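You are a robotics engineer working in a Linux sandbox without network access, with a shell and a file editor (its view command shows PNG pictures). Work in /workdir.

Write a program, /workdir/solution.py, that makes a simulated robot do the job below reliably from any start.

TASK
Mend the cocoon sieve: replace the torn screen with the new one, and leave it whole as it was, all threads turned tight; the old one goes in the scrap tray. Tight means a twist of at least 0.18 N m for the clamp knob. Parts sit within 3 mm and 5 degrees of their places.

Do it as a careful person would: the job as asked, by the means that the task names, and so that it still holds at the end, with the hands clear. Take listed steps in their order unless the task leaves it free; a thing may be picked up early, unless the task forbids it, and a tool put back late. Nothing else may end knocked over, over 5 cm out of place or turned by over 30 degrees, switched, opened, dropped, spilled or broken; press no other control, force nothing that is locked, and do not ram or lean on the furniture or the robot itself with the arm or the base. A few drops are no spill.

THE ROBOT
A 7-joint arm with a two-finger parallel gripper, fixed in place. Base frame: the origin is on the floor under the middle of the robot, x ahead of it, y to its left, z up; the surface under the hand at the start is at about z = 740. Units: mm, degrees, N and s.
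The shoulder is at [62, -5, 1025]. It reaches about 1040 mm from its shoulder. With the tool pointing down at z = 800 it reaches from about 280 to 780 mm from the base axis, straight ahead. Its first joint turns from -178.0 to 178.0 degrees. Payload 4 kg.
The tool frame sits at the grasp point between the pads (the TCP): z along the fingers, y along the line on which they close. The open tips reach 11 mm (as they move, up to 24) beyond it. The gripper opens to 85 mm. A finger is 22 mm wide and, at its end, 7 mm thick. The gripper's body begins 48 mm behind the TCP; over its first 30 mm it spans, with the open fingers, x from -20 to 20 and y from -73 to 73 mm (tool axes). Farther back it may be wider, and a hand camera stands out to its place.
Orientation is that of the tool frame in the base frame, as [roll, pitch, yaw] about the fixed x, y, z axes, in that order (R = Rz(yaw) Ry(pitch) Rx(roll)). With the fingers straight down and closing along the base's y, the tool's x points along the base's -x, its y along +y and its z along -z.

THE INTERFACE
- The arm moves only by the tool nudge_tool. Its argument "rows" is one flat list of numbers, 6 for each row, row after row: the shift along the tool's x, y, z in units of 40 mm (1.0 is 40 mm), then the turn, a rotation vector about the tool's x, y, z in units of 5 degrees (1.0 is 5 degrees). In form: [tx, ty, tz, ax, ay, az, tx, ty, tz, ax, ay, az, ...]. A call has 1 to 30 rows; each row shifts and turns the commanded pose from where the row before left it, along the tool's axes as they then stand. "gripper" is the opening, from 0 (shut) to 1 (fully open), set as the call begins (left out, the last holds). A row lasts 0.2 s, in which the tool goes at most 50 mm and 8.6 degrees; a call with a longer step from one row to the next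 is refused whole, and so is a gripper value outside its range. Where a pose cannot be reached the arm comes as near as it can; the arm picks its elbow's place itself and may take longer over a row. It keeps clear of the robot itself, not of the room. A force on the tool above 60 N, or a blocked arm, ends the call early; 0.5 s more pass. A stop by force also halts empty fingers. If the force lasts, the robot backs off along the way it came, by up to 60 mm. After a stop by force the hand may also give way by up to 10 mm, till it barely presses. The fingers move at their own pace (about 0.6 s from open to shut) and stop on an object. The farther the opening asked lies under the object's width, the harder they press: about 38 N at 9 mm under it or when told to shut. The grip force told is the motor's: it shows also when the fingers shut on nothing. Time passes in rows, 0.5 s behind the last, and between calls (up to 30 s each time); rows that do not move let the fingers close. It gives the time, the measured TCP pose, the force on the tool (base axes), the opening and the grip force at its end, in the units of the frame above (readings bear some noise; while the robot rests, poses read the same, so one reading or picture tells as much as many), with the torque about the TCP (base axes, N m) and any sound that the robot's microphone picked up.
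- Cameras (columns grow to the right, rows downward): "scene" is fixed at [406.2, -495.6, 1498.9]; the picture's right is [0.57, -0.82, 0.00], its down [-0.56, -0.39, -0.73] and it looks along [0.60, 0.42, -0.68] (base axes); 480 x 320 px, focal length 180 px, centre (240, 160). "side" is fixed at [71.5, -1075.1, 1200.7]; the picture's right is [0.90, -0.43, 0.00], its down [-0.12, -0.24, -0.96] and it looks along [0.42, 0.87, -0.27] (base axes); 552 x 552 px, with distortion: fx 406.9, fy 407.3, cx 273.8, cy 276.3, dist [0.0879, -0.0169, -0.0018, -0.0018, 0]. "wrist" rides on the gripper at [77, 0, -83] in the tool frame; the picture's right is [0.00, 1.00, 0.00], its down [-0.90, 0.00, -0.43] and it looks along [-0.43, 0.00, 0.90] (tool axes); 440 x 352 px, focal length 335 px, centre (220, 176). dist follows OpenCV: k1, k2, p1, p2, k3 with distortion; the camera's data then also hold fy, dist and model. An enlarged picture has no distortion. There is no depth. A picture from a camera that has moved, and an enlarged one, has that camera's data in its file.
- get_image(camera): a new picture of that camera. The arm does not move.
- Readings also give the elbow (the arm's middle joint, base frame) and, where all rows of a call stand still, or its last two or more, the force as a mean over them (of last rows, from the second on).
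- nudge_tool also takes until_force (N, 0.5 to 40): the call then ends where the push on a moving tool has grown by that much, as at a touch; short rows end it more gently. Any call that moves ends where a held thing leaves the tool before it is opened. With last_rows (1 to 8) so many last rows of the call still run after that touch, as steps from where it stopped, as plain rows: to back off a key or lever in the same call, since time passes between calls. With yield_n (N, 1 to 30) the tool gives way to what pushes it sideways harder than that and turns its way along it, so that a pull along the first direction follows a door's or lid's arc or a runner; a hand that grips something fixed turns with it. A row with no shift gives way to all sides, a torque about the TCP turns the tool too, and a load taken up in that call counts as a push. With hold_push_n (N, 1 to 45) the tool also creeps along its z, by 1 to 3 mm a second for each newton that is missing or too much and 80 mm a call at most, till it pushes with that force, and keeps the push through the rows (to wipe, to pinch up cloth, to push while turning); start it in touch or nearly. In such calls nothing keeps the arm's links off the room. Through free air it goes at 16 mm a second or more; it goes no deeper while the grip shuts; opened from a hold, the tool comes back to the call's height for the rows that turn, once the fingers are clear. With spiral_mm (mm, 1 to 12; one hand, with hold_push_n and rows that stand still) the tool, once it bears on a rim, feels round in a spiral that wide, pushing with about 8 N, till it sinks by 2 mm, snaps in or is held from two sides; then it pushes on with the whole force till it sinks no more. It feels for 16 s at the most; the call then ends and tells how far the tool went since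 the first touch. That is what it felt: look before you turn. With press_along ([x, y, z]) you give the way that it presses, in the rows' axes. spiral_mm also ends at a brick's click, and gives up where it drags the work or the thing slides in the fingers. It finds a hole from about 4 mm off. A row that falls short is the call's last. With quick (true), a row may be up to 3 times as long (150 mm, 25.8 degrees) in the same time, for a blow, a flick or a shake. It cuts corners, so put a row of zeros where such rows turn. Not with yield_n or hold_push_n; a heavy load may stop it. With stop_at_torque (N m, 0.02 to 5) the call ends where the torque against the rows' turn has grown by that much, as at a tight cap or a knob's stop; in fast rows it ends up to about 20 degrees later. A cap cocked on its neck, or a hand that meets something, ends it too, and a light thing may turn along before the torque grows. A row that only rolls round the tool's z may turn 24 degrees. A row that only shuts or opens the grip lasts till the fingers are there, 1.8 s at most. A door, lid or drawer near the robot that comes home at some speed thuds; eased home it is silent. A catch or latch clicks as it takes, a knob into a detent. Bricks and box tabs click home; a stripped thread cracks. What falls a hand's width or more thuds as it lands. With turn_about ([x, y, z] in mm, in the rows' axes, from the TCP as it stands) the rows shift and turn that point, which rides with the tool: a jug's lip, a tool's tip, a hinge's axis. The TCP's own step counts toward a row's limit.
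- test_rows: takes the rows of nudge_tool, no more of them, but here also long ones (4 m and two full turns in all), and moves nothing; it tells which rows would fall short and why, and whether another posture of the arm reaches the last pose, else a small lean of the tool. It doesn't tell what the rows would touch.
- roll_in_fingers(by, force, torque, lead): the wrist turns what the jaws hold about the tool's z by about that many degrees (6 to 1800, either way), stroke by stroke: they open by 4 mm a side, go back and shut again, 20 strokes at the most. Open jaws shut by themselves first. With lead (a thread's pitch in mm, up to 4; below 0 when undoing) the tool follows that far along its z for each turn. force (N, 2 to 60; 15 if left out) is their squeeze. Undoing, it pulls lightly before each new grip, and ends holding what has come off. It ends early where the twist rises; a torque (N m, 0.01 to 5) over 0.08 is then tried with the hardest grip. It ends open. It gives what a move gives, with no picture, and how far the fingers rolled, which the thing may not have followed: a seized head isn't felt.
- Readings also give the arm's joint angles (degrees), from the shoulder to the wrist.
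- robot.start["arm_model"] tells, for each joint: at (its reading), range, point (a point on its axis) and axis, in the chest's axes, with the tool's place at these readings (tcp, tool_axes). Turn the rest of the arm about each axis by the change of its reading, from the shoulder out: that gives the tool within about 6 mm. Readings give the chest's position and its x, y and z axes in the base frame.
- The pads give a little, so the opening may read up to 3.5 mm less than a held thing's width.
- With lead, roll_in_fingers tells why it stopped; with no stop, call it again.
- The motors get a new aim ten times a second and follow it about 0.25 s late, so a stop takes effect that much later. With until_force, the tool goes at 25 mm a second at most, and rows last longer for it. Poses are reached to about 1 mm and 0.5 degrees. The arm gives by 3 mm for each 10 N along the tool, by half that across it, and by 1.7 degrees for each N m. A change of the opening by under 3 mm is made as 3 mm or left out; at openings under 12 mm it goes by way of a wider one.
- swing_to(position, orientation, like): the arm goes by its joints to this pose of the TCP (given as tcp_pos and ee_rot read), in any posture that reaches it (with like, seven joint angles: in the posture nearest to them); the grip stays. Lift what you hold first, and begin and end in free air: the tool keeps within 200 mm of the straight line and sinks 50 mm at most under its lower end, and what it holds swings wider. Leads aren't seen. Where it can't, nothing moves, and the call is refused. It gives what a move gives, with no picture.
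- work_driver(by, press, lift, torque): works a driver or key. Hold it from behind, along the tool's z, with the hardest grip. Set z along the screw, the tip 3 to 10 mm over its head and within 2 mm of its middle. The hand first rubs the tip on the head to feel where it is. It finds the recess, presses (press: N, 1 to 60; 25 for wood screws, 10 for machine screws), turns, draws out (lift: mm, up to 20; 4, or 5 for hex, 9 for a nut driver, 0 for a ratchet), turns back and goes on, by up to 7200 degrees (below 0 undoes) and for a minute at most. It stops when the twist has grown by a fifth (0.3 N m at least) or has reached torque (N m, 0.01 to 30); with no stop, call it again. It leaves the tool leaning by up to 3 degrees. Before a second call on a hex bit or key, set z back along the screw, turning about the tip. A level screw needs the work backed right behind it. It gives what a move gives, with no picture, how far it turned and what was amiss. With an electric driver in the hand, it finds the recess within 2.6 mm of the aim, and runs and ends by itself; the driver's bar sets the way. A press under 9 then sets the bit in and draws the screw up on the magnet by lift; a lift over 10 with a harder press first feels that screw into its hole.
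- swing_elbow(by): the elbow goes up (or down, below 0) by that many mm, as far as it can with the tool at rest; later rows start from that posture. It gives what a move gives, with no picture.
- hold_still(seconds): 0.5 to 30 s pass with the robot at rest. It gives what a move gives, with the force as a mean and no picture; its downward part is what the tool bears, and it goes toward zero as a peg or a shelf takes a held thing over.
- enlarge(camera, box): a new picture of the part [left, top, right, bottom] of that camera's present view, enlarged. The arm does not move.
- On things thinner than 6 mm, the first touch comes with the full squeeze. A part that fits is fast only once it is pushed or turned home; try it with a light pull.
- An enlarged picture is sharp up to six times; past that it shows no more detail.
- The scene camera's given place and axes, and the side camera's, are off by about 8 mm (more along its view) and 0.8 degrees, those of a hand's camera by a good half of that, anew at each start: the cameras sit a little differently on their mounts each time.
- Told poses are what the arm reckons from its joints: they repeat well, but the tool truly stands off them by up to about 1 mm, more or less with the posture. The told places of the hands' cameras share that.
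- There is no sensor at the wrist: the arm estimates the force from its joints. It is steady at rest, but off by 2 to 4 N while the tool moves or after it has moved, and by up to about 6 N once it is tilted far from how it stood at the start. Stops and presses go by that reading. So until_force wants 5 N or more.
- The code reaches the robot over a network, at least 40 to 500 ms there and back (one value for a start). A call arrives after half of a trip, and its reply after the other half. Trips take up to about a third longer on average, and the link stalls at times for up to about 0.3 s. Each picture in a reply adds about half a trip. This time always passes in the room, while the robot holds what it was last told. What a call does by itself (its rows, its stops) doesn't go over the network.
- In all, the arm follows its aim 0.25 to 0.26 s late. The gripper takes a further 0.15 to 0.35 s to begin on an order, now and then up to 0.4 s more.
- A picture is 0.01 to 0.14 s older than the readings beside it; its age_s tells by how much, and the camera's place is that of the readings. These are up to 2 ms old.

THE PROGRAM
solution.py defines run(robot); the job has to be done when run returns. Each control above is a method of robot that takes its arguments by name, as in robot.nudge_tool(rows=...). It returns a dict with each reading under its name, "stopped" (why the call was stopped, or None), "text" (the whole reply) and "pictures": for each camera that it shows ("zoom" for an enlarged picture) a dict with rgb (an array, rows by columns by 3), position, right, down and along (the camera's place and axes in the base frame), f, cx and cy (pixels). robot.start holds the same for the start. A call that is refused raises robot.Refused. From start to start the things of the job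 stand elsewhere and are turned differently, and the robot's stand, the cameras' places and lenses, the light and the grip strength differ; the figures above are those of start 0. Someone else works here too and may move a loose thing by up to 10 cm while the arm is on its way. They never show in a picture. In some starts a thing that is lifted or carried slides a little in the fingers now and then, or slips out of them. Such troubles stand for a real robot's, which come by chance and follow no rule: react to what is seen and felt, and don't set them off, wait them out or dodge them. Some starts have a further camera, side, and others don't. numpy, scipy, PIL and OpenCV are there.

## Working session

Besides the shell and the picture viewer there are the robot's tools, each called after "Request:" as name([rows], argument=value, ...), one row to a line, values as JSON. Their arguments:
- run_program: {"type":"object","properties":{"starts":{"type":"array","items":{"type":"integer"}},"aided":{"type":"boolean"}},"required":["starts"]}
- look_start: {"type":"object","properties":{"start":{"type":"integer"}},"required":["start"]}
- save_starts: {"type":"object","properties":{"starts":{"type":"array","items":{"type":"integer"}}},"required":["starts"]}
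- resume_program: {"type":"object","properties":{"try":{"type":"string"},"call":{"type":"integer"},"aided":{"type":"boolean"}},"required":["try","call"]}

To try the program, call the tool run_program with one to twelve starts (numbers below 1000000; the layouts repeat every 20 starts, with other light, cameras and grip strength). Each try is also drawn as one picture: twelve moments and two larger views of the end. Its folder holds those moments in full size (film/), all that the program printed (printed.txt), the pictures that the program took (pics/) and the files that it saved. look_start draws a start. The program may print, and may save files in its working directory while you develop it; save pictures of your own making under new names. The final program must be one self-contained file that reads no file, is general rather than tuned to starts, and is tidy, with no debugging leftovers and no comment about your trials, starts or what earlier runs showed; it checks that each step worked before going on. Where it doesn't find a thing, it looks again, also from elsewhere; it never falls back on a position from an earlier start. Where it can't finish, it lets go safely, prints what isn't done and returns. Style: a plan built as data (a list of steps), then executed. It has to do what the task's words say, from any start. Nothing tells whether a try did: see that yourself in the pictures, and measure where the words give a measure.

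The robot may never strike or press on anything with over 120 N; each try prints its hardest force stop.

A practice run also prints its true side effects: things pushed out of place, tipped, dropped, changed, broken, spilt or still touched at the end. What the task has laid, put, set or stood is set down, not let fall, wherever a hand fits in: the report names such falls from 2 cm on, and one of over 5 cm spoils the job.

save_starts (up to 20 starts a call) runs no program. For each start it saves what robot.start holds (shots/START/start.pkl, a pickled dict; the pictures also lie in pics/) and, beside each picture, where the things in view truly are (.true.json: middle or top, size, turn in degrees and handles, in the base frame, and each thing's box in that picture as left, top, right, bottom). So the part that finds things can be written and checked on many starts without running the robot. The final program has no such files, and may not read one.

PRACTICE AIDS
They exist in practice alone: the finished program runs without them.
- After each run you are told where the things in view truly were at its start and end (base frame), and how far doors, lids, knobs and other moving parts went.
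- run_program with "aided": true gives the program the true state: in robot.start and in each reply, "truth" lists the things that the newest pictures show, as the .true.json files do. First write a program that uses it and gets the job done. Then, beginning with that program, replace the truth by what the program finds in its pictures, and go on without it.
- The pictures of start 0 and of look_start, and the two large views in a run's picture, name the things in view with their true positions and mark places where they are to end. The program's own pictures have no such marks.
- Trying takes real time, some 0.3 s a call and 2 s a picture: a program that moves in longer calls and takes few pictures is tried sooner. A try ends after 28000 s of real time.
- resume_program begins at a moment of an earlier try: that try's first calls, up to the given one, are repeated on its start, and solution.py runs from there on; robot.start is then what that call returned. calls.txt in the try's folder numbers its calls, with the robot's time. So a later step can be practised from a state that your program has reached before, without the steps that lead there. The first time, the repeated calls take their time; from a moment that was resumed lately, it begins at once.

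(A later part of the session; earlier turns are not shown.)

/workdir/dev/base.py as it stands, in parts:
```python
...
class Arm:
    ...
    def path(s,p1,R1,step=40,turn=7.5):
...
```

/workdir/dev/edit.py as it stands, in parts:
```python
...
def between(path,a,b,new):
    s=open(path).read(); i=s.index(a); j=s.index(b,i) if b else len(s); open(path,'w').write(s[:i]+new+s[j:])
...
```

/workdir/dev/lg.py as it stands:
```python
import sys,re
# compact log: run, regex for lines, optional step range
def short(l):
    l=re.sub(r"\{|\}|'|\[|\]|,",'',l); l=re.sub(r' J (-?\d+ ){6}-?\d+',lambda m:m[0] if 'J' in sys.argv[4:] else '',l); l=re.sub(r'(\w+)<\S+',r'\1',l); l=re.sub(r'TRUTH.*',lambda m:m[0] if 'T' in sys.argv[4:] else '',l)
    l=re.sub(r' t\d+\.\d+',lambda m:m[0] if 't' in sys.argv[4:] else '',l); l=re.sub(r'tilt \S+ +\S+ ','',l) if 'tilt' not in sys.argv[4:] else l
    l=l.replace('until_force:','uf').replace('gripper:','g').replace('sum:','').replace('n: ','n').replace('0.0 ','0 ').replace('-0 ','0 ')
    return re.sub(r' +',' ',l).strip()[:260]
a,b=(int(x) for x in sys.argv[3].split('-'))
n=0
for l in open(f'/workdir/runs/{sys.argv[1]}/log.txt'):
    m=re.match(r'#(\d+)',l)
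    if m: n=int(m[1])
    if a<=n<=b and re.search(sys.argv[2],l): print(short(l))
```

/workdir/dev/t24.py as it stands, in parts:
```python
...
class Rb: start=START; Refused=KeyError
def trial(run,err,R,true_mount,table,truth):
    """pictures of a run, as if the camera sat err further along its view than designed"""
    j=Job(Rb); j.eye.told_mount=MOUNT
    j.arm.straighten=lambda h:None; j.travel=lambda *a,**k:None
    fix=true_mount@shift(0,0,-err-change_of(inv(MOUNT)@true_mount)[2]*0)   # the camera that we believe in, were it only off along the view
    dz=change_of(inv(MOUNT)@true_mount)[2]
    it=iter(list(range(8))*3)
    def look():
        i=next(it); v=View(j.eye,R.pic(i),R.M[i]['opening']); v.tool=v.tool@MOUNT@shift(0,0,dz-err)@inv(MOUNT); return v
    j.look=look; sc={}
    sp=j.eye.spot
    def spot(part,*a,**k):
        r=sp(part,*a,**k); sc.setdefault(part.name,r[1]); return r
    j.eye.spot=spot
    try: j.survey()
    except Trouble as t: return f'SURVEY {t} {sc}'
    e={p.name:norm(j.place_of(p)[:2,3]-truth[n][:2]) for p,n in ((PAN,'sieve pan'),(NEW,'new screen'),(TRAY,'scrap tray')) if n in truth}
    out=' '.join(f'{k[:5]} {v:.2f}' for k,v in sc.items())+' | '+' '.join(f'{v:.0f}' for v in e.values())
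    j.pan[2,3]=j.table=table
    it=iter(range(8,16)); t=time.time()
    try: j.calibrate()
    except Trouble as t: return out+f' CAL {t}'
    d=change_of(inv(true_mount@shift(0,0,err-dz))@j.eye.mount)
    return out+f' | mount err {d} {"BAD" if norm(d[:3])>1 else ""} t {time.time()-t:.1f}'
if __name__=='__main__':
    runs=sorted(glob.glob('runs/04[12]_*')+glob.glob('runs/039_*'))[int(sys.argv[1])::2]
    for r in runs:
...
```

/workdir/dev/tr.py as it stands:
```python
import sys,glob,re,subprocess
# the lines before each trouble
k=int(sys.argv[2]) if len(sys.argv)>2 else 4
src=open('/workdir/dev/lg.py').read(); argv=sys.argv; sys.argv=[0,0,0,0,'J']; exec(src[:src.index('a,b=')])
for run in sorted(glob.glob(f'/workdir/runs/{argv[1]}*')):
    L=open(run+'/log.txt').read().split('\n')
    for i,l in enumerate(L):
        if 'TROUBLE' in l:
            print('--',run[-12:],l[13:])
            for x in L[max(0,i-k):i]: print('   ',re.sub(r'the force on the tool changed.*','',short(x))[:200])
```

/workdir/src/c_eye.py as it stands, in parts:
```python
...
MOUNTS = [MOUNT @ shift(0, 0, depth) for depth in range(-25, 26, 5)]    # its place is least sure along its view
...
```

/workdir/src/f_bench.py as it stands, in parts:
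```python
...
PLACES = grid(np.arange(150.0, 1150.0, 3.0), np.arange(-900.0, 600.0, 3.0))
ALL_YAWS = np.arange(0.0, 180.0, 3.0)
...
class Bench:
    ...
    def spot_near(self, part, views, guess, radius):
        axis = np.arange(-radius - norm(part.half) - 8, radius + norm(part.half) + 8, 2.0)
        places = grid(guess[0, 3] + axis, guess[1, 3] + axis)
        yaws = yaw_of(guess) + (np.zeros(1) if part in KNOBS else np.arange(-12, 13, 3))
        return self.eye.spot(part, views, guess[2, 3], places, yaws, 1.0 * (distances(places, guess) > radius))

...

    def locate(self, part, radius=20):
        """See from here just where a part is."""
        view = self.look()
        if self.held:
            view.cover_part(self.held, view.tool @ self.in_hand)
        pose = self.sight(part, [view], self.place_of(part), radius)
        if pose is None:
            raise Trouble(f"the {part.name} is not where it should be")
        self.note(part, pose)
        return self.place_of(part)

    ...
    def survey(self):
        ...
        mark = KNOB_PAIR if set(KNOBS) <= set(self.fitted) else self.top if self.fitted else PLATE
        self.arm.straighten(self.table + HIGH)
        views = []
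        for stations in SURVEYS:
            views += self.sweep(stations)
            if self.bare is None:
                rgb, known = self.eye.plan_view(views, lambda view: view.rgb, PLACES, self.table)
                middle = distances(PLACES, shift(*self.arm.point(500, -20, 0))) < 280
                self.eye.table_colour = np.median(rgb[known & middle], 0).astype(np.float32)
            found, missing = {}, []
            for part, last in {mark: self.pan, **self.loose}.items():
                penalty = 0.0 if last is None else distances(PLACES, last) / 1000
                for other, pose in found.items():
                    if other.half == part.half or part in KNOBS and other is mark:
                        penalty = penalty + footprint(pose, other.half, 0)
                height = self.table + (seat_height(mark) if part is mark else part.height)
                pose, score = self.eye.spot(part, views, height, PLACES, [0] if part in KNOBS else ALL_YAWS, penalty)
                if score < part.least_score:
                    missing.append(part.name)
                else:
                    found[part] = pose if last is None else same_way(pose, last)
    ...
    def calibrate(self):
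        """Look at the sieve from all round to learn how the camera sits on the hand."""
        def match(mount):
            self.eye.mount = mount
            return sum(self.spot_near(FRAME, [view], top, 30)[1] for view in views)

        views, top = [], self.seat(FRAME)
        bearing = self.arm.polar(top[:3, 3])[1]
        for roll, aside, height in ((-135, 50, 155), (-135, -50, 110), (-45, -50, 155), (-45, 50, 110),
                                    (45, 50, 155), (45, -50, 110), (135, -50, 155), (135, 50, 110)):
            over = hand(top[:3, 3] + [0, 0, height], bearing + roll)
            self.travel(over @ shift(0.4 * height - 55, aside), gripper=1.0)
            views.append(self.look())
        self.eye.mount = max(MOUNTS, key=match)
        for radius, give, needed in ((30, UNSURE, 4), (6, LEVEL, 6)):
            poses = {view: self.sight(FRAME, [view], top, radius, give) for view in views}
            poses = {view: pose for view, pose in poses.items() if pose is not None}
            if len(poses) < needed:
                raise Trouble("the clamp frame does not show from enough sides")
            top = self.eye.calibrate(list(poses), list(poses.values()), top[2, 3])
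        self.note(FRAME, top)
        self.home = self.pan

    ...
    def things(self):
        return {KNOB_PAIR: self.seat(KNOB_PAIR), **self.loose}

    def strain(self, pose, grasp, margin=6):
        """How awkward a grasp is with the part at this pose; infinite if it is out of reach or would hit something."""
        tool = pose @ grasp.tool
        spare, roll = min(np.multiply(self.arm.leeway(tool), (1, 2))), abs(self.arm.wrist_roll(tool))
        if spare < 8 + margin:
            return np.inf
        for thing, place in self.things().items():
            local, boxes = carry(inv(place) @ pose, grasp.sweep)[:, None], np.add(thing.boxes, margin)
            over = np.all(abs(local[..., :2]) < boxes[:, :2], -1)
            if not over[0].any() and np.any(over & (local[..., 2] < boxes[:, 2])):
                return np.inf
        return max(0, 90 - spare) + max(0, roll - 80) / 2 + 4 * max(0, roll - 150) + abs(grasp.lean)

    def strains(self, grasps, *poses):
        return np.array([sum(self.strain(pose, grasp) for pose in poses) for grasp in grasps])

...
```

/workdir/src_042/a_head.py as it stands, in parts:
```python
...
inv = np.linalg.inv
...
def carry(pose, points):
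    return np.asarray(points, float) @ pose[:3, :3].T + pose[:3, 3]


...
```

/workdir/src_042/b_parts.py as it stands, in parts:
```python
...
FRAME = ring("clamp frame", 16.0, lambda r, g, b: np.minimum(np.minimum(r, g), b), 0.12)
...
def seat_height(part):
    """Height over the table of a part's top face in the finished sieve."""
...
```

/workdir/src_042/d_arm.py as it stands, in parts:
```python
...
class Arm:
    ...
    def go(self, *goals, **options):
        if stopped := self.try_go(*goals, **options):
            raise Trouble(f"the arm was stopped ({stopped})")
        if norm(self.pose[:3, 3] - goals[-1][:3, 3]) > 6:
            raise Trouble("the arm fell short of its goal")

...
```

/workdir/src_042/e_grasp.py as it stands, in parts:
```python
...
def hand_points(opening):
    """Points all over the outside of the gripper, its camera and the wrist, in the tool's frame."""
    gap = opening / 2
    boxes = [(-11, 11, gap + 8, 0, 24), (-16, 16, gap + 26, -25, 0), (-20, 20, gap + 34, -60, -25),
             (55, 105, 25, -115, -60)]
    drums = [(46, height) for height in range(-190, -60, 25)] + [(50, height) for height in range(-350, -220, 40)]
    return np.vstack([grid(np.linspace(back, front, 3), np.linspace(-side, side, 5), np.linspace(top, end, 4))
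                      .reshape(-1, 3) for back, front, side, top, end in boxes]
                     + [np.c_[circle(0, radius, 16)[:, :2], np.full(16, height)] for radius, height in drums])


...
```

Request:
run_program(starts=[215,216,222,399,300,340,359,345,314,369,325,308], aided=true)

```text
start 215: the program ran to its end; ended at 1519 s after 431 calls; force stops 0; side effects: none; picture: runs/049_start215/film.png
truly, at the start (base frame, mm): sieve pan middle [646.0, -199.0, 809.0], turned 173.0 degrees; new screen middle [728.0, -447.0, 751.0], turned -94.0 degrees; green screen middle [646.0, -199.0, 817.0], turned 173.0 degrees; yellow screen middle [646.0, -199.0, 839.0], turned 173.0 degrees; clamp frame middle [646.0, -199.0, 858.0], turned 173.0 degrees; clamp knob middle [738.0, -210.0, 873.0], turned 173.0 degrees; clamp knob middle [553.0, -188.0, 873.0], turned 173.0 degrees; torn screen middle [646.0, -199.0, 795.0], turned 173.0 degrees; scrap tray top [697.0, 100.0, 744.0], turned -91.0 degrees
truly, at the end (base frame, mm): sieve pan middle [644.0, -198.0, 809.0], turned 172.0 degrees; new screen middle [643.0, -199.0, 795.0], turned 172.0 degrees; green screen middle [644.0, -199.0, 817.0], turned 172.0 degrees; yellow screen middle [644.0, -198.0, 839.0], turned 172.0 degrees; clamp frame middle [645.0, -198.0, 858.0], turned 172.0 degrees; clamp knob middle [736.0, -211.0, 873.0], turned 48.0 degrees; clamp knob middle [552.0, -186.0, 873.0], turned -131.0 degrees; torn screen middle [698.0, 100.0, 755.0], turned -91.0 degrees; scrap tray top [697.0, 100.0, 744.0], turned -91.0 degrees; scrap tray middle [697.0, 100.0, 757.0], turned -91.0 degrees; aerator leaflet middle [939.0, 35.0, 873.0], turned -90.0 degrees
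DONE

start 216: the program ran to its end; ended at 1546 s after 436 calls; force stops 0; side effects: none; picture: runs/049_start216/film.png
truly, at the start (base frame, mm): sieve pan middle [664.0, -136.0, 809.0], turned 166.0 degrees; new screen middle [757.0, -390.0, 751.0], turned -83.0 degrees; green screen middle [664.0, -136.0, 817.0], turned 166.0 degrees; yellow screen middle [664.0, -136.0, 839.0], turned 166.0 degrees; clamp frame middle [664.0, -136.0, 858.0], turned 166.0 degrees; clamp knob middle [754.0, -158.0, 873.0], turned 166.0 degrees; clamp knob middle [574.0, -114.0, 873.0], turned 166.0 degrees; torn screen middle [664.0, -136.0, 795.0], turned 166.0 degrees; scrap tray top [712.0, 170.0, 744.0], turned -103.0 degrees; scrap tray middle [712.0, 170.0, 757.0], turned -103.0 degrees
truly, at the end (base frame, mm): sieve pan middle [664.0, -137.0, 809.0], turned 166.0 degrees; new screen middle [664.0, -138.0, 795.0], turned 166.0 degrees; green screen middle [665.0, -138.0, 817.0], turned 166.0 degrees; yellow screen middle [665.0, -138.0, 839.0], turned 166.0 degrees; clamp frame middle [663.0, -137.0, 858.0], turned 166.0 degrees; clamp knob middle [755.0, -159.0, 873.0], turned -132.0 degrees; clamp knob middle [574.0, -115.0, 873.0], turned -178.0 degrees; torn screen middle [711.0, 169.0, 755.0], turned -103.0 degrees; scrap tray top [712.0, 170.0, 744.0], turned -103.0 degrees
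DONE

start 222: the program ran to its end; ended at 1825 s after 447 calls; force stops 0; side effects: none; picture: runs/049_start222/film.png
truly, at the start (base frame, mm): sieve pan middle [543.0, -275.0, 809.0], turned -164.0 degrees; new screen middle [745.0, -567.0, 751.0], turned -98.0 degrees; green screen middle [543.0, -275.0, 817.0], turned -164.0 degrees; yellow screen middle [543.0, -275.0, 839.0], turned -164.0 degrees; clamp frame middle [543.0, -275.0, 858.0], turned -164.0 degrees; clamp knob middle [632.0, -249.0, 873.0], turned -164.0 degrees; clamp knob middle [453.0, -300.0, 873.0], turned -164.0 degrees; torn screen middle [543.0, -275.0, 795.0], turned -164.0 degrees; scrap tray top [653.0, 71.0, 744.0], turned -108.0 degrees
truly, at the end (base frame, mm): sieve pan middle [543.0, -275.0, 809.0], turned -165.0 degrees; new screen middle [543.0, -276.0, 795.0], turned -165.0 degrees; green screen middle [543.0, -275.0, 817.0], turned -165.0 degrees; yellow screen middle [543.0, -275.0, 839.0], turned -165.0 degrees; clamp frame middle [542.0, -275.0, 858.0], turned -164.0 degrees; clamp knob middle [633.0, -250.0, 873.0], turned 93.0 degrees; clamp knob middle [453.0, -300.0, 873.0], turned -151.0 degrees; torn screen middle [653.0, 70.0, 755.0], turned -107.0 degrees; scrap tray top [653.0, 71.0, 744.0], turned -108.0 degrees
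Trouble: the new screen does not lift.
Trouble: the first clamp knob has slid in the fingers.
DONE

start 399: the program ran to its end; ended at 1556 s after 419 calls; force stops 0; side effects: none; picture: runs/049_start399/film.png
truly, at the start (base frame, mm): sieve pan middle [442.0, -46.0, 809.0], turned -134.0 degrees; new screen middle [791.0, -476.0, 751.0], turned -94.0 degrees; green screen middle [442.0, -46.0, 817.0], turned -134.0 degrees; yellow screen middle [442.0, -46.0, 839.0], turned -134.0 degrees; clamp frame middle [442.0, -46.0, 858.0], turned -134.0 degrees; clamp knob middle [506.0, 22.0, 873.0], turned -134.0 degrees; clamp knob middle [378.0, -113.0, 873.0], turned -134.0 degrees; torn screen middle [442.0, -46.0, 795.0], turned -134.0 degrees; scrap tray top [718.0, 49.0, 744.0], turned -98.0 degrees
truly, at the end (base frame, mm): sieve pan middle [442.0, -46.0, 809.0], turned -134.0 degrees; new screen middle [441.0, -47.0, 795.0], turned -134.0 degrees; green screen middle [442.0, -45.0, 817.0], turned -135.0 degrees; yellow screen middle [442.0, -46.0, 839.0], turned -135.0 degrees; clamp frame middle [441.0, -46.0, 858.0], turned -135.0 degrees; clamp knob middle [507.0, 21.0, 873.0], turned -74.0 degrees; clamp knob middle [377.0, -112.0, 873.0], turned 126.0 degrees; torn screen middle [720.0, 48.0, 755.0], turned -98.0 degrees; scrap tray top [718.0, 49.0, 744.0], turned -98.0 degrees
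DONE

start 300: the program ran to its end; ended at 1581 s after 456 calls; force stops 0; side effects: none; picture: runs/049_start300/film.png
truly, at the start (base frame, mm): sieve pan middle [373.0, 46.0, 809.0], turned -151.0 degrees; new screen middle [642.0, -361.0, 751.0], turned -86.0 degrees; green screen middle [373.0, 46.0, 817.0], turned -151.0 degrees; yellow screen middle [373.0, 46.0, 839.0], turned -151.0 degrees; clamp frame middle [373.0, 46.0, 858.0], turned -151.0 degrees; clamp knob middle [454.0, 92.0, 873.0], turned -151.0 degrees; clamp knob middle [292.0, 1.0, 873.0], turned -151.0 degrees; torn screen middle [373.0, 46.0, 795.0], turned -151.0 degrees; scrap tray top [626.0, 6.0, 744.0], turned -99.0 degrees; scrap tray middle [626.0, 6.0, 757.0], turned -99.0 degrees
truly, at the end (base frame, mm): sieve pan middle [372.0, 48.0, 809.0], turned -151.0 degrees; new screen middle [371.0, 48.0, 795.0], turned -151.0 degrees; green screen middle [372.0, 48.0, 817.0], turned -151.0 degrees; yellow screen middle [372.0, 47.0, 839.0], turned -151.0 degrees; clamp frame middle [371.0, 47.0, 858.0], turned -151.0 degrees; clamp knob middle [453.0, 92.0, 873.0], turned -114.0 degrees; clamp knob middle [290.0, 3.0, 873.0], turned 71.0 degrees; torn screen middle [626.0, 6.0, 755.0], turned -98.0 degrees; scrap tray top [626.0, 6.0, 744.0], turned -99.0 degrees; scrap tray middle [626.0, 6.0, 757.0], turned -99.0 degrees
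Trouble: the clamp frame is not where it should be.
DONE

start 340: the program ran to its end; ended at 1637 s after 463 calls; force stops 0; side effects: none; picture: runs/049_start340/film.png
truly, at the start (base frame, mm): sieve pan middle [373.0, 46.0, 809.0], turned -151.0 degrees; new screen middle [642.0, -361.0, 751.0], turned -86.0 degrees; green screen middle [373.0, 46.0, 817.0], turned -151.0 degrees; yellow screen middle [373.0, 46.0, 839.0], turned -151.0 degrees; clamp frame middle [373.0, 46.0, 858.0], turned -151.0 degrees; clamp knob middle [454.0, 92.0, 873.0], turned -151.0 degrees; clamp knob middle [292.0, 1.0, 873.0], turned -151.0 degrees; torn screen middle [373.0, 46.0, 795.0], turned -151.0 degrees; scrap tray top [626.0, 6.0, 744.0], turned -99.0 degrees; scrap tray middle [626.0, 6.0, 757.0], turned -99.0 degrees; small clay pot middle [785.0, 330.0, 768.0], turned -90.0 degrees
truly, at the end (base frame, mm): sieve pan middle [373.0, 45.0, 809.0], turned -150.0 degrees; new screen middle [374.0, 45.0, 795.0], turned -150.0 degrees; green screen middle [374.0, 46.0, 817.0], turned -150.0 degrees; yellow screen middle [373.0, 46.0, 839.0], turned -150.0 degrees; clamp frame middle [372.0, 46.0, 858.0], turned -150.0 degrees; clamp knob middle [454.0, 91.0, 873.0], turned -166.0 degrees; clamp knob middle [292.0, -1.0, 873.0], turned 65.0 degrees; torn screen middle [626.0, 5.0, 755.0], turned -99.0 degrees; scrap tray top [626.0, 6.0, 744.0], turned -99.0 degrees; scrap tray middle [626.0, 6.0, 757.0], turned -99.0 degrees
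Trouble: the yellow screen does not lift.
Trouble: the fingers met something on the way to the first clamp knob.
Trouble: the fingers met something on the way to the first clamp knob.
Trouble: the arm fell short of its goal.
Trouble: the fingers met something on the way to the first clamp knob.
DONE

start 359: the program ran to its end; ended at 1778 s after 440 calls; force stops 0; side effects: none; picture: runs/049_start359/film.png
truly, at the start (base frame, mm): sieve pan middle [442.0, -45.0, 809.0], turned -134.0 degrees; new screen middle [791.0, -476.0, 751.0], turned -94.0 degrees; green screen middle [442.0, -45.0, 817.0], turned -134.0 degrees; yellow screen middle [442.0, -45.0, 839.0], turned -134.0 degrees; clamp frame middle [442.0, -45.0, 858.0], turned -134.0 degrees; clamp knob middle [506.0, 22.0, 873.0], turned -134.0 degrees; clamp knob middle [378.0, -113.0, 873.0], turned -134.0 degrees; torn screen middle [442.0, -45.0, 795.0], turned -134.0 degrees; scrap tray top [718.0, 50.0, 744.0], turned -98.0 degrees
truly, at the end (base frame, mm): sieve pan middle [442.0, -45.0, 809.0], turned -134.0 degrees; new screen middle [443.0, -45.0, 795.0], turned -134.0 degrees; green screen middle [443.0, -46.0, 817.0], turned -134.0 degrees; yellow screen middle [443.0, -45.0, 839.0], turned -134.0 degrees; clamp frame middle [442.0, -46.0, 858.0], turned -134.0 degrees; clamp knob middle [506.0, 22.0, 873.0], turned -61.0 degrees; clamp knob middle [378.0, -113.0, 873.0], turned 154.0 degrees; torn screen middle [718.0, 50.0, 755.0], turned -98.0 degrees; scrap tray top [718.0, 50.0, 744.0], turned -98.0 degrees
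Trouble: the green screen does not lift.
Trouble: the first clamp knob has slid in the fingers.
DONE

start 345: the program ran to its end; ended at 1572 s after 379 calls; force stops 0; side effects: none; picture: runs/049_start345/film.png
truly, at the start (base frame, mm): sieve pan middle [460.0, -119.0, 809.0], turned -172.0 degrees; new screen middle [693.0, -477.0, 751.0], turned -91.0 degrees; green screen middle [460.0, -119.0, 817.0], turned -172.0 degrees; yellow screen middle [460.0, -119.0, 839.0], turned -172.0 degrees; clamp frame middle [460.0, -119.0, 858.0], turned -172.0 degrees; clamp knob middle [552.0, -107.0, 873.0], turned -172.0 degrees; clamp knob middle [368.0, -132.0, 873.0], turned -172.0 degrees; torn screen middle [460.0, -119.0, 795.0], turned -172.0 degrees; scrap tray top [683.0, -14.0, 744.0], turned -89.0 degrees
truly, at the end (base frame, mm): sieve pan middle [459.0, -120.0, 809.0], turned -172.0 degrees; new screen middle [459.0, -120.0, 795.0], turned -172.0 degrees; green screen middle [459.0, -120.0, 817.0], turned -172.0 degrees; yellow screen middle [460.0, -120.0, 839.0], turned -172.0 degrees; clamp frame middle [458.0, -119.0, 858.0], turned -172.0 degrees; clamp knob middle [551.0, -107.0, 873.0], turned -106.0 degrees; clamp knob middle [367.0, -133.0, 873.0], turned 57.0 degrees; torn screen middle [684.0, -15.0, 755.0], turned -89.0 degrees; scrap tray top [683.0, -14.0, 744.0], turned -89.0 degrees; scrap tray middle [683.0, -14.0, 757.0], turned -89.0 degrees
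DONE

start 314: the program ran to its end; ended at 1525 s after 380 calls; force stops 0; side effects: none; picture: runs/049_start314/film.png
truly, at the start (base frame, mm): sieve pan middle [536.0, -262.0, 809.0], turned 152.0 degrees; new screen middle [644.0, -510.0, 751.0], turned -81.0 degrees; green screen middle [536.0, -262.0, 817.0], turned 152.0 degrees; yellow screen middle [536.0, -262.0, 839.0], turned 152.0 degrees; clamp frame middle [536.0, -262.0, 858.0], turned 152.0 degrees; clamp knob middle [618.0, -305.0, 873.0], turned 152.0 degrees; clamp knob middle [453.0, -219.0, 873.0], turned 152.0 degrees; torn screen middle [536.0, -262.0, 795.0], turned 152.0 degrees; scrap tray top [648.0, 35.0, 744.0], turned -84.0 degrees; scrap tray middle [648.0, 35.0, 757.0], turned -84.0 degrees
truly, at the end (base frame, mm): sieve pan middle [535.0, -262.0, 809.0], turned 153.0 degrees; new screen middle [535.0, -262.0, 795.0], turned 153.0 degrees; green screen middle [536.0, -262.0, 817.0], turned 153.0 degrees; yellow screen middle [535.0, -263.0, 839.0], turned 153.0 degrees; clamp frame middle [534.0, -262.0, 858.0], turned 153.0 degrees; clamp knob middle [618.0, -304.0, 873.0], turned 14.0 degrees; clamp knob middle [452.0, -220.0, 873.0], turned -112.0 degrees; torn screen middle [649.0, 35.0, 755.0], turned 96.0 degrees; scrap tray top [648.0, 35.0, 744.0], turned -84.0 degrees; scrap tray middle [648.0, 35.0, 757.0], turned -84.0 degrees
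DONE

start 369: the program ran to its end; ended at 1627 s after 454 calls; force stops 0; side effects: none; picture: runs/049_start369/film.png
truly, at the start (base frame, mm): sieve pan middle [438.0, 37.0, 809.0], turned -144.0 degrees; new screen middle [724.0, -408.0, 751.0], turned -93.0 degrees; green screen middle [438.0, 37.0, 817.0], turned -144.0 degrees; yellow screen middle [438.0, 37.0, 839.0], turned -144.0 degrees; clamp frame middle [438.0, 37.0, 858.0], turned -144.0 degrees; clamp knob middle [513.0, 92.0, 873.0], turned -144.0 degrees; clamp knob middle [363.0, -18.0, 873.0], turned -144.0 degrees; torn screen middle [438.0, 37.0, 795.0], turned -144.0 degrees; scrap tray top [710.0, 148.0, 744.0], turned -86.0 degrees
truly, at the end (base frame, mm): sieve pan middle [437.0, 38.0, 809.0], turned -145.0 degrees; new screen middle [437.0, 39.0, 795.0], turned -145.0 degrees; green screen middle [437.0, 38.0, 817.0], turned -145.0 degrees; yellow screen middle [437.0, 38.0, 839.0], turned -144.0 degrees; clamp frame middle [436.0, 37.0, 858.0], turned -144.0 degrees; clamp knob middle [513.0, 91.0, 873.0], turned -136.0 degrees; clamp knob middle [361.0, -16.0, 873.0], turned 65.0 degrees; torn screen middle [710.0, 149.0, 755.0], turned -85.0 degrees; scrap tray top [710.0, 148.0, 744.0], turned -86.0 degrees
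Trouble: the yellow screen has slid in the fingers.
DONE

start 325: the program ran to its end; ended at 1670 s after 413 calls; force stops 0; side effects: none; picture: runs/049_start325/film.png
truly, at the start (base frame, mm): sieve pan middle [460.0, -119.0, 809.0], turned -172.0 degrees; new screen middle [693.0, -477.0, 751.0], turned -91.0 degrees; green screen middle [460.0, -119.0, 817.0], turned -172.0 degrees; yellow screen middle [460.0, -119.0, 839.0], turned -172.0 degrees; clamp frame middle [460.0, -119.0, 858.0], turned -172.0 degrees; clamp knob middle [552.0, -107.0, 873.0], turned -172.0 degrees; clamp knob middle [368.0, -132.0, 873.0], turned -172.0 degrees; torn screen middle [460.0, -119.0, 795.0], turned -172.0 degrees; scrap tray top [683.0, -14.0, 744.0], turned -89.0 degrees; scrap tray middle [683.0, -14.0, 757.0], turned -89.0 degrees
truly, at the end (base frame, mm): sieve pan middle [459.0, -120.0, 809.0], turned -172.0 degrees; new screen middle [459.0, -120.0, 795.0], turned -173.0 degrees; green screen middle [460.0, -120.0, 817.0], turned -173.0 degrees; yellow screen middle [460.0, -120.0, 839.0], turned -173.0 degrees; clamp frame middle [459.0, -120.0, 858.0], turned -173.0 degrees; clamp knob middle [552.0, -108.0, 873.0], turned -111.0 degrees; clamp knob middle [367.0, -132.0, 873.0], turned 59.0 degrees; torn screen middle [684.0, -14.0, 755.0], turned -89.0 degrees; scrap tray top [683.0, -14.0, 744.0], turned -89.0 degrees; scrap tray middle [683.0, -14.0, 757.0], turned -89.0 degrees
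DONE

start 308: the program ran to its end; ended at 1580 s after 405 calls; force stops 0; side effects: none; picture: runs/049_start308/film.png
truly, at the start (base frame, mm): sieve pan middle [495.0, -49.0, 809.0], turned 167.0 degrees; new screen middle [741.0, -483.0, 751.0], turned -90.0 degrees; green screen middle [495.0, -49.0, 817.0], turned 167.0 degrees; yellow screen middle [495.0, -49.0, 839.0], turned 167.0 degrees; clamp frame middle [495.0, -49.0, 858.0], turned 167.0 degrees; clamp knob middle [586.0, -70.0, 873.0], turned 167.0 degrees; clamp knob middle [404.0, -28.0, 873.0], turned 167.0 degrees; torn screen middle [495.0, -49.0, 795.0], turned 167.0 degrees; scrap tray top [745.0, -84.0, 744.0], turned -102.0 degrees
truly, at the end (base frame, mm): sieve pan middle [494.0, -49.0, 809.0], turned 167.0 degrees; new screen middle [493.0, -49.0, 795.0], turned 167.0 degrees; green screen middle [495.0, -49.0, 817.0], turned 167.0 degrees; yellow screen middle [495.0, -49.0, 839.0], turned 167.0 degrees; clamp frame middle [494.0, -48.0, 858.0], turned 167.0 degrees; clamp knob middle [585.0, -70.0, 873.0], turned -135.0 degrees; clamp knob middle [404.0, -28.0, 873.0], turned -77.0 degrees; torn screen middle [745.0, -85.0, 755.0], turned -102.0 degrees; scrap tray top [745.0, -84.0, 744.0], turned -102.0 degrees; scrap tray middle [745.0, -84.0, 757.0], turned -102.0 degrees
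Trouble: the fingers missed the new screen.
DONE
```

```bash
cd /workdir && grep -n -E "====|TROUBLE" runs/049_start340/log.txt | tail -14; python3 dev/tr.py 049_start340 7 | cut -c1-260 | tail -36
```

```text
273:==== step 12 after call 172 put_on ['green screen']
321:==== step 13 after call 200 put_on ['yellow screen']
330:!!!! TROUBLE the yellow screen does not lift
404:==== step 14 after call 253 put_on ['clamp frame']
452:==== step 15 after call 281 screw_on ['first clamp knob']
459:!!!! TROUBLE the fingers met something on the way to the first clamp knob
489:!!!! TROUBLE the fingers met something on the way to the first clamp knob
491:!!!! TROUBLE the arm fell short of its goal
521:!!!! TROUBLE the fingers met something on the way to the first clamp knob
587:==== step 16 after call 378 screw_on ['second clamp knob']
631:==== step 17 after call 409 tighten ['second clamp knob']
669:==== step 18 after call 441 tighten ['first clamp knob']
694:==== step 19 after call 460 put_back []
699:==== step 20 after call 462 stand_clear []
    #203 reach_for n5 89.6 -0.5 51.0 0 0 0.3 405.8 -176.4 791.7 180 0.3 29.3 F 0.2 -0.9 0.3 M 0.01 0.04 -0.05 w 24.1 J -26 34 1 117 -1 30 57
    #204 reach_for uf 6.0 n7 0 -0.7 19.1 0 0.3 -0.2 405.9 -176.0 772.6 -180 0.1 29.3 F -0.5 -1.3 1.7 M 0.09 -0.13 -0.02 w 24.1 J -26 36 1 117 -1 26 58
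    #205 clasp g 0 n1 0 0 0 0 0 0 406.0 -176.0 772.7 179.7 0 29.7 F 0 -1.6 0.6 M 0.18 -0.07 -0.16 w 8.1 J -26 36 1 118 -1 26 58
    #206 lift uf 8 n6 0 0.2 -30 0 0 0 405.9 -175.9 796.3 179.7 -0.1 29.7 F 0.7 -0.7 1.2 M -0.07 0.08 -0.22 w 0 J -26 33 1 117 -1 30 58 STOP stopped in row 5: the held thing left the tool; the commanded po
-- 049_start340 the fingers met something on the way to the first clamp knob
    ==== step 15 after call 281 screw_on first clamp knob
    #282 travel g 44 n9 91.1 170 110.6 0.2 -0.1 -0.5 450.7 -48.4 836.4 -179.9 0.3 30.1 F 0.1 -0.2 1.1 M -0.02 0 -0.02 w 44.0 J -12 29 -7 113 6 38 32
    #283 pic61 look
    spot first clamp knob 450.2 -47.8 754.8 yaw 0.00 s 0.95
    fit first clamp knob 449.51 -47.87 754.78 yaw 0.00 q 1.00
    #284 reach_for n2 -0.4 -1.0 49.7 -0.1 0.3 0.1 451.5 -49.7 788.1 -179.7 -0.2 29.9 F 2.2 -5.5 4.4 M 0.57 0.17 -0.11 w 44.5 J -12 35 -6 116 6 30 32
    #285 reach_for uf 6.0 n8 -0.9 -2.5 21.1 -0.3 -0.2 -0.1 450.7 -49.2 776.2 -179.1 -0.3 29.8 F 0.3 -0.6 -0.1 M -0.04 0.01 -0.12 w 44.0 J -13 37 -6 116 6 28 32 STOP stopped in row 7: 
-- 049_start340 the fingers met something on the way to the first clamp knob
    spot torn screen 627. 3. 761.8 yaw 81.00 s 0.85
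    #304 travel g 44 n14 -280.9 159.7 304.2 2.7 -29.0 -9.3 449.6 -46.3 836.6 -179.9 0.2 30.3 F 0.2 -1.6 1.0 M 0.21 -0.12 0.08 w 44.0 J -8 28 -1 114 1 38 36
    #305 pic70 look
    spot first clamp knob 450.2 -47.8 754.8 yaw 0.00 s 0.95
    fit first clamp knob 449.81 -47.94 754.78 yaw -0.00 tilt 0. -0. q 1.00
    #306 reach_for n3 -0.5 1.4 50 -0.2 0.1 0.2 451.5 -49.4 787.5 -179.5 -0.1 29.6 F 1.7 -4.7 3.0 M 0.45 0.04 -0.05 w 44.5 J -9 35 -1 116 0 30 37
    #307 reach_for uf 6.0 n7 -0.8 -2.0 20.5 -0.5 -0.1 -0.4 451.2 -49.7 780.4 -179.7 0 29.7 F 2.3 -4.0 0.6 M 0.27 0.11 -0.19 w 44.0 J -8 36 -1 116 1 29 36 STOP stopped in row 4: 
-- 049_start340 the arm fell short of its goal
    #305 pic70 look
    spot first clamp knob 450.2 -47.8 754.8 yaw 0.00 s 0.95
    fit first clamp knob 449.81 -47.94 754.78 yaw -0.00 tilt 0. -0. q 1.00
    #306 reach_for n3 -0.5 1.4 50 -0.2 0.1 0.2 451.5 -49.4 787.5 -179.5 -0.1 29.6 F 1.7 -4.7 3.0 M 0.45 0.04 -0.05 w 44.5 J -9 35 -1 116 0 30 37
    #307 reach_for uf 6.0 n7 -0.8 -2.0 20.5 -0.5 -0.1 -0.4 451.2 -49.7 780.4 -179.7 0 29.7 F 2.3 -4.0 0.6 M 0.27 0.11 -0.19 w 44.0 J -8 36 -1 116 1 29 36 STOP stopped in row 4: 
    !!!! TROUBLE the fingers met something on the way to the first clamp knob
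    #308 survey n8 0 -1.5 -289.4 0 0 0 447.5 -44.9 1069.9 179.9 0 29.8 F 0.5 -1.8 -0.1 M 0.27 0.03 -0.07 w 44.0 J -8 11 -2 90 0 79 36
-- 049_start340 the fingers met something on the way to the first clamp knob
    spot torn screen 627. 3. 761.8 yaw 81.00 s 0.85
    #327 travel g 44 n14 -282.2 159.3 304.0 2.5 -29.1 -9.3 450.7 -47.1 836.9 180 0.1 29.9 F 1.0 -0.7 0.2 M 0.08 0.04 -0.03 w 43.7 J -7 28 1 114 0 38 37
    #328 pic79 look
    spot first clamp knob 450.2 -47.8 754.8 yaw 0.00 s 0.96
    fit first clamp knob 449.9 -48.12 754.78 yaw -0.00 tilt 0. -0. q 1.00
    #329 reach_for n3 -1.4 -0.1 50.3 0 0.1 -0.1 451.2 -49.6 787.5 -179.5 -0.1 30.1 F 2.8 -4.6 2.4 M 0.39 0.24 -0.11 w 43.7 J -8 35 0 116 -1 30 38
    #330 reach_for uf 6.0 n7 -0.4 -1.8 20.5 -0.5 -0.1 0.1 450.2 -49.6 776.4 -179.1 -0.4 29.8 F 1.0 -1.5 1.5 M 0.11 0.21 0.01 w 43.7 J -9 36 -1 116 -1 28 39 STOP stopped in row 6: 
```

```bash
cd /workdir && grep -n -E "====|TROUBLE" runs/049_start300/log.txt | grep -B1 TROUBLE; python3 dev/tr.py 049_start300 7 | cut -c1-260; grep -E "fit clamp frame" runs/049_start300/log.txt | awk '{printf "%s ", $NF}'; echo; for s in 399 215 340 345; do grep -E "fit clamp frame" runs/049_start$s/log.txt | awk '{printf "%s ", $NF}'; echo; done
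```

```text
370:==== step 14 after call 229 put_on ['clamp frame']
375:!!!! TROUBLE the clamp frame is not where it should be
-- 049_start300 the clamp frame is not where it should be
    spot yellow screen 373.06 45.6 849.8 yaw 30.26 s 0.34
    fit yellow screen 372.24 44.3 849.71 yaw 30.25 q 0.96
    ==== step 14 after call 229 put_on clamp frame
    #230 travel g 24 n10 61.4 -189.1 93.9 -0.3 -0.1 0 242.2 247.0 836.2 179.9 0.2 30 F -0.9 0.9 0.5 M -0.15 -0.08 0.18 w 24.5 J 37 23 -20 128 15 31 -39
    #231 pic47 look
    spot clamp frame 314.75 251.83 756.17 yaw 24.29 s 0.04
    fit clamp frame 314.03 253.31 756.28 yaw 28.27 q 0.00
0.95 0.82 0.78 0.83 0.92 0.81 0.76 0.81 0.93 0.82 0.79 0.83 0.92 0.81 0.76 0.81 0.98 1.00 0.00 1.00 1.00 1.00 1.00 1.00 0.98 0.97 0.80 0.82 0.81 0.82 0.82 0.83 0.82 0.82 
0.85 0.76 0.76 0.84 0.78 0.80 0.80 0.85 0.88 0.74 0.78 0.83 0.78 0.80 0.79 0.85 0.98 1.00 1.00 1.00 1.00 1.00 1.00 0.98 0.98 0.87 0.88 0.88 0.86 0.88 0.87 0.87 0.85 
0.92 0.81 0.72 0.86 0.83 0.89 0.73 0.80 0.92 0.82 0.72 0.86 0.83 0.89 0.73 0.80 0.87 0.74 0.93 1.00 1.00 0.98 0.98 0.98 0.98 0.83 0.98 0.81 0.81 0.76 0.82 0.78 0.80 
0.88 0.84 0.77 0.86 0.86 0.83 0.78 0.86 0.88 0.84 0.77 0.86 0.86 0.82 0.78 0.86 0.99 1.00 1.00 0.89 0.89 0.91 0.91 0.95 0.97 0.86 0.86 
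0.79 0.85 0.77 0.88 0.84 0.86 0.78 0.87 0.78 0.85 0.77 0.88 0.83 0.86 0.78 0.87 0.84 1.00 1.00 0.98 0.98 0.87 0.87 0.86 0.97 0.83 0.74 
```

```bash
cd /workdir && cp -r src src_049 && python3 - <<'EOF'
import sys; sys.path.insert(0,'dev')
from edit import *
def rep(path, old, new):
    s=open(path).read(); assert s.count(old)==1,(path,old,s.count(old)); open(path,'w').write(s.replace(old,new))
rep(G,'''(-20, 20, gap + 34, -60, -25),
             (55, 105, 25, -115, -60)]''','''(-20, 20, gap + 34, -60, -25),
             (-15, 15, gap / 4 + 63, -95, -55), (55, 105, 25, -115, -60)]''')
between(B,'''        if spare < 8 + margin:''','''    def strains(''','''        room = spare - 8
        for thing, place in self.things().items():
            local = carry(inv(place) @ pose, grasp.sweep)
            outside = np.c_[abs(local[:, :2]), local[:, 2]][:, None] - thing.boxes
            if room >= margin and outside[0, :, :2].max(-1).min() > 0:      # unless the grip is over that very thing
                room = min(room, outside.max(-1).min())
        if room < margin:
            return np.inf
        return (max(0, 90 - spare) + 3 * max(0, 20 - room) + max(0, roll - 80) / 2 + 4 * max(0, roll - 150)
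                + abs(grasp.lean))

''')
rep(B,'''        room = spare - 8
        for thing''','''        room = spare - 8
        if room < margin:
            return np.inf
        for thing''')
rep(B,"if room >= margin and outside[0, :, :2].max(-1).min() > 0:      # unless","if outside[0, :, :2].max(-1).min() > 0:     # unless")
rep(A,"goals[-1][:3, 3]) > 6:","goals[-1][:3, 3]) > 8:")
rep(B,'''        def match(mount):
            self.eye.mount = mount
            return sum(self.spot_near(FRAME, [view], top, 30)[1] for view in views)

''','')
rep(B,"        self.eye.mount = max(MOUNTS, key=match)\n","        self.guess_mount(FRAME, [[view] for view in views], top)\n")
rep(B,'''    def locate(self''','''    def guess_mount(self, part, groups, guess):
        """Take the camera's mount under which a part's outline shows best in these groups of views."""
        def match(mount):
            self.eye.mount = mount
            return sum(self.spot_near(part, views, guess, 30)[1] for views in groups)

        self.eye.mount = max(MOUNTS, key=match)

    def locate(self''')
rep(B,'''                self.eye.table_colour = np.median(rgb[known & middle], 0).astype(np.float32)
''','''                self.eye.table_colour = np.median(rgb[known & middle], 0).astype(np.float32)
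            if self.home is None:
                guess, _ = self.eye.spot(mark, views, self.table + seat_height(mark), PLACES, ALL_YAWS)
                self.guess_mount(mark, [views], guess)
''')
EOF
sed -n '/def strain(/,/def strains/p' src/f_bench.py
sed -i "s/r=sp(part,\*a,\*\*k); sc.setdefault(part.name,r\[1\]); return r/r=sp(part,*a,**k); sc[part.name]=r[1]; return r/; s/^    j.pan\[2,3\]=j.table=table/    out+=f' guess {change_of(inv(MOUNT)@j.eye.mount)[2]:.0f}'\n    if len(sys.argv)>3: return out\n    j.pan[2,3]=j.table=table/; s/glob.glob('runs\/039_\*'))/glob.glob('runs\/039_*')+glob.glob('runs\/049_*'))/" dev/t24.py
(OMP_NUM_THREADS=1 timeout 570 python3 dev/t24.py 0 '(-14,0,22)' s > /tmp/a0.txt 2>&1 & OMP_NUM_THREADS=1 timeout 570 python3 dev/t24.py 1 '(-14,0,22)' s > /tmp/a1.txt 2>&1; wait); cat /tmp/a0.txt /tmp/a1.txt | sed 's/sieve //; s/new s //; s/scrap //; s/_start/ /' | paste - - - | cut -c1-200
```

```text
    def strain(self, pose, grasp, margin=6):
        """How awkward a grasp is with the part at this pose; infinite if it is out of reach or would hit something."""
        tool = pose @ grasp.tool
        spare, roll = min(np.multiply(self.arm.leeway(tool), (1, 2))), abs(self.arm.wrist_roll(tool))
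        room = spare - 8
        if room < margin:
            return np.inf
        for thing, place in self.things().items():
            local = carry(inv(place) @ pose, grasp.sweep)
            outside = np.c_[abs(local[:, :2]), local[:, 2]][:, None] - thing.boxes
            if outside[0, :, :2].max(-1).min() > 0:     # unless the grip is over that very thing
                room = min(room, outside.max(-1).min())
        if room < margin:
            return np.inf
        return (max(0, 90 - spare) + 3 * max(0, 20 - room) + max(0, roll - 80) / 2 + 4 * max(0, roll - 150)
                + abs(grasp.lean))

    def strains(self, grasps, *poses):
039 88 -14 0.83 0.85 0.93 | 2 3 guess -20	039 88 0 0.83 0.86 0.93 | 2 3 guess -5	039 88 22 0.83 0.85 0.92 | 2 3 guess 15
039 93 -14 0.81 0.84 0.94 | 5 3 guess -20	039 93 0 0.82 0.85 0.91 | 6 3 guess -10	039 93 22 0.81 0.84 0.94 | 6 3 guess 15
039 96 -14 0.79 0.83 0.93 | 4 7 guess -10	039 96 0 0.79 0.82 0.96 | 6 8 guess 0	039 96 22 0.79 0.81 0.96 | 6 8 guess 20
039 98 -14 0.79 0.86 0.93 | 2 4 guess -10	039 98 0 0.79 0.85 0.92 | 2 4 guess 5	039 98 22 0.79 0.85 0.93 | 2 4 guess 25
041 200 -14 0.85 0.85 0.91 | 4 4 guess -10	041 200 0 0.85 0.85 0.93 | 4 2 guess 0	041 200 22 0.85 0.84 0.92 | 4 4 guess 25
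041 202 -14 0.80 0.77 0.93 | 2 2 guess -20	041 202 0 0.81 0.77 0.92 | 2 1 guess 0	041 202 22 0.81 0.76 0.93 | 2 1 guess 20
041 204 -14 0.81 0.84 0.78 | 5 8 guess -20	041 204 0 0.81 0.83 0.78 | 5 8 guess -5	041 204 22 0.80 0.85 0.76 | 5 8 guess 15
041 206 -14 0.79 0.79 0.90 | 5 9 guess -20	041 206 0 0.79 0.78 0.89 | 5 9 guess -5	041 206 22 0.79 0.80 0.90 | 5 9 guess 15
041 209 -14 0.84 0.85 0.90 | 4 5 guess -20	041 209 0 0.84 0.85 0.87 | 4 8 guess -10	041 209 22 0.84 0.84 0.90 | 4 8 guess 15
042 208 -14 0.83 0.83 0.95 | 5 7 guess -15	042 208 0 0.83 0.84 0.96 | 5 7 guess 0	042 208 22 0.83 0.82 0.94 | 5 4 guess 20
042 213 -14 0.84 0.87 0.92 | 4 6 guess -15	042 213 0 0.84 0.86 0.92 | 4 6 guess 0	042 213 22 0.84 0.87 0.93 | 4 6 guess 20
042 216 -14 0.79 0.85 0.89 | 4 7 guess -5	042 216 0 0.80 0.84 0.90 | 4 7 guess 5	042 216 22 0.79 0.83 0.92 | 4 4 guess 25
042 218 -14 0.80 0.84 0.94 | 4 9 guess -10	042 218 0 0.80 0.85 0.96 | 4 5 guess 0	042 218 22 0.80 0.83 0.95 | 4 6 guess 25
049 215 -14 0.83 0.81 0.90 | 9 9 guess -15	049 215 0 0.82 0.81 0.88 | 9 11 guess 5	049 215 22 0.82 0.80 0.90 | 9 11 guess 25
049 222 -14 0.79 0.78 0.94 | 3 4 guess -25	049 222 0 0.79 0.78 0.94 | 3 4 guess -10	049 222 22 0.79 0.78 0.95 | 3 4 guess 10
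049 308 -14 0.80 0.80 0.94 | 6 9 guess -15	049 308 0 0.80 0.83 0.90 | 6 7 guess -5	049 308 22 0.80 0.80 0.93 | 6 7 guess 20
049 325 -14 0.82 0.78 0.90 | 10 13 guess -15	049 325 0 0.82 0.78 0.91 | 10 15 guess 0	049 325 22 0.82 0.79 0.88 | 10 13 guess 20
049 345 -14 0.78 0.76 0.87 | 4 9 guess -5	049 345 0 0.78 0.76 0.87 | 4 9 guess 10	049 345 22 0.76 0.82 0.93 | 4 6 guess 25
049 369 -14 0.80 0.82 0.93 | 8 13 guess -15	049 369 0 0.80 0.83 0.92 | 8 13 guess 0	049 369 22 0.80 0.81 0.93 | 8 13 guess 20
039 92 -14 0.84 0.81 0.92 | 3 7 guess -10	039 92 0 0.85 0.79 0.93 | 3 8 guess 0	039 92 22 0.85 0.80 0.92 | 3 7 guess 25
039 95 -14 0.82 0.86 0.86 | 4 3 guess -20	039 95 0 0.85 0.84 0.88 | 4 6 guess 0	039 95 22 0.84 0.84 0.89 | 4 6 guess 20
039 97 -14 0.78 0.78 0.93 | 8 7 guess -15	039 97 0 0.77 0.79 0.93 | 8 7 guess 0	039 97 22 0.78 0.78 0.93 | 8 7 guess 20
039 99 -14 0.77 0.76 0.90 | 5 9 guess -10	039 99 0 0.77 0.76 0.88 | 5 9 guess 5	039 99 22 0.76 0.74 0.95 | 5 5 guess 20
041 201 -14 0.78 0.83 0.87 | 3 4 guess -10	041 201 0 0.79 0.82 0.85 | 3 4 guess 5	041 201 22 0.78 0.83 0.88 | 3 4 guess 25
041 203 -14 0.83 0.84 0.89 | 5 3 guess -20	041 203 0 0.83 0.85 0.94 | 5 3 guess 0	041 203 22 0.83 0.86 0.93 | 5 3 guess 20
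041 205 -14 0.78 0.76 0.89 | 4 15 guess -5	041 205 0 0.77 0.77 0.95 | 4 11 guess 5	041 205 22 0.77 0.81 0.94 | 4 11 guess 20
041 207 -14 0.83 0.72 0.89 | 8 11 guess -15	041 207 0 0.83 0.72 0.89 | 8 11 guess 0	041 207 22 0.83 0.70 0.88 | 8 11 guess 20
041 210 -14 0.81 0.86 0.91 | 2 1 guess -15	041 210 0 0.81 0.86 0.91 | 2 1 guess 0	041 210 22 0.81 0.85 0.92 | 2 1 guess 20
041 214 -14 0.80 0.86 0.93 | 10 10 guess -20	041 214 0 0.80 0.87 0.93 | 7 10 guess -5	041 214 22 0.80 0.87 0.93 | 7 10 guess 20
042 212 -14 0.82 0.83 0.94 | 7 9 guess -10	042 212 0 0.83 0.83 0.92 | 7 9 guess 0	042 212 22 0.83 0.83 0.93 | 7 9 guess 25
042 215 -14 0.83 0.79 0.89 | 9 11 guess -10	042 215 0 0.83 0.79 0.89 | 9 11 guess 5	042 215 22 0.84 0.79 0.90 | 9 11 guess 25
042 217 -14 0.80 0.86 0.93 | 3 6 guess -10	042 217 0 0.80 0.86 0.91 | 3 6 guess 5	042 217 22 0.80 0.86 0.94 | 3 6 guess 25
042 219 -14 0.72 0.76 0.94 | 3 3 guess -15	042 219 0 0.72 0.76 0.93 | 1 2 guess -5	042 219 22 0.72 0.76 0.94 | 3 3 guess 20
049 216 -14 0.78 0.84 0.89 | 4 8 guess -5	049 216 0 0.78 0.83 0.90 | 4 7 guess 5	049 216 22 0.78 0.82 0.92 | 4 4 guess 25
049 300 -14 0.82 0.83 0.91 | 5 8 guess -15	049 300 0 0.82 0.80 0.94 | 5 8 guess -5	049 300 22 0.81 0.83 0.93 | 5 8 guess 20
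049 314 -14 0.84 0.86 0.96 | 4 6 guess -10	049 314 0 0.84 0.85 0.96 | 4 6 guess 0	049 314 22 0.84 0.86 0.96 | 4 6 guess 25
049 340 -14 0.84 0.84 0.93 | 3 3 guess -15	049 340 0 0.85 0.83 0.92 | 3 3 guess 0	049 340 22 0.85 0.84 0.92 | 3 1 guess 25
049 359 -14 0.75 0.74 0.92 | 1 2 guess -15	049 359 0 0.75 0.75 0.92 | 1 2 guess -5	049 359 22 0.75 0.75 0.92 | 1 2 guess 20
049 399 -14 0.75 0.78 0.87 | 6 10 guess -20	049 399 0 0.75 0.77 0.87 | 6 10 guess -5	049 399 22 0.75 0.75 0.89 | 6 7 guess 20
```

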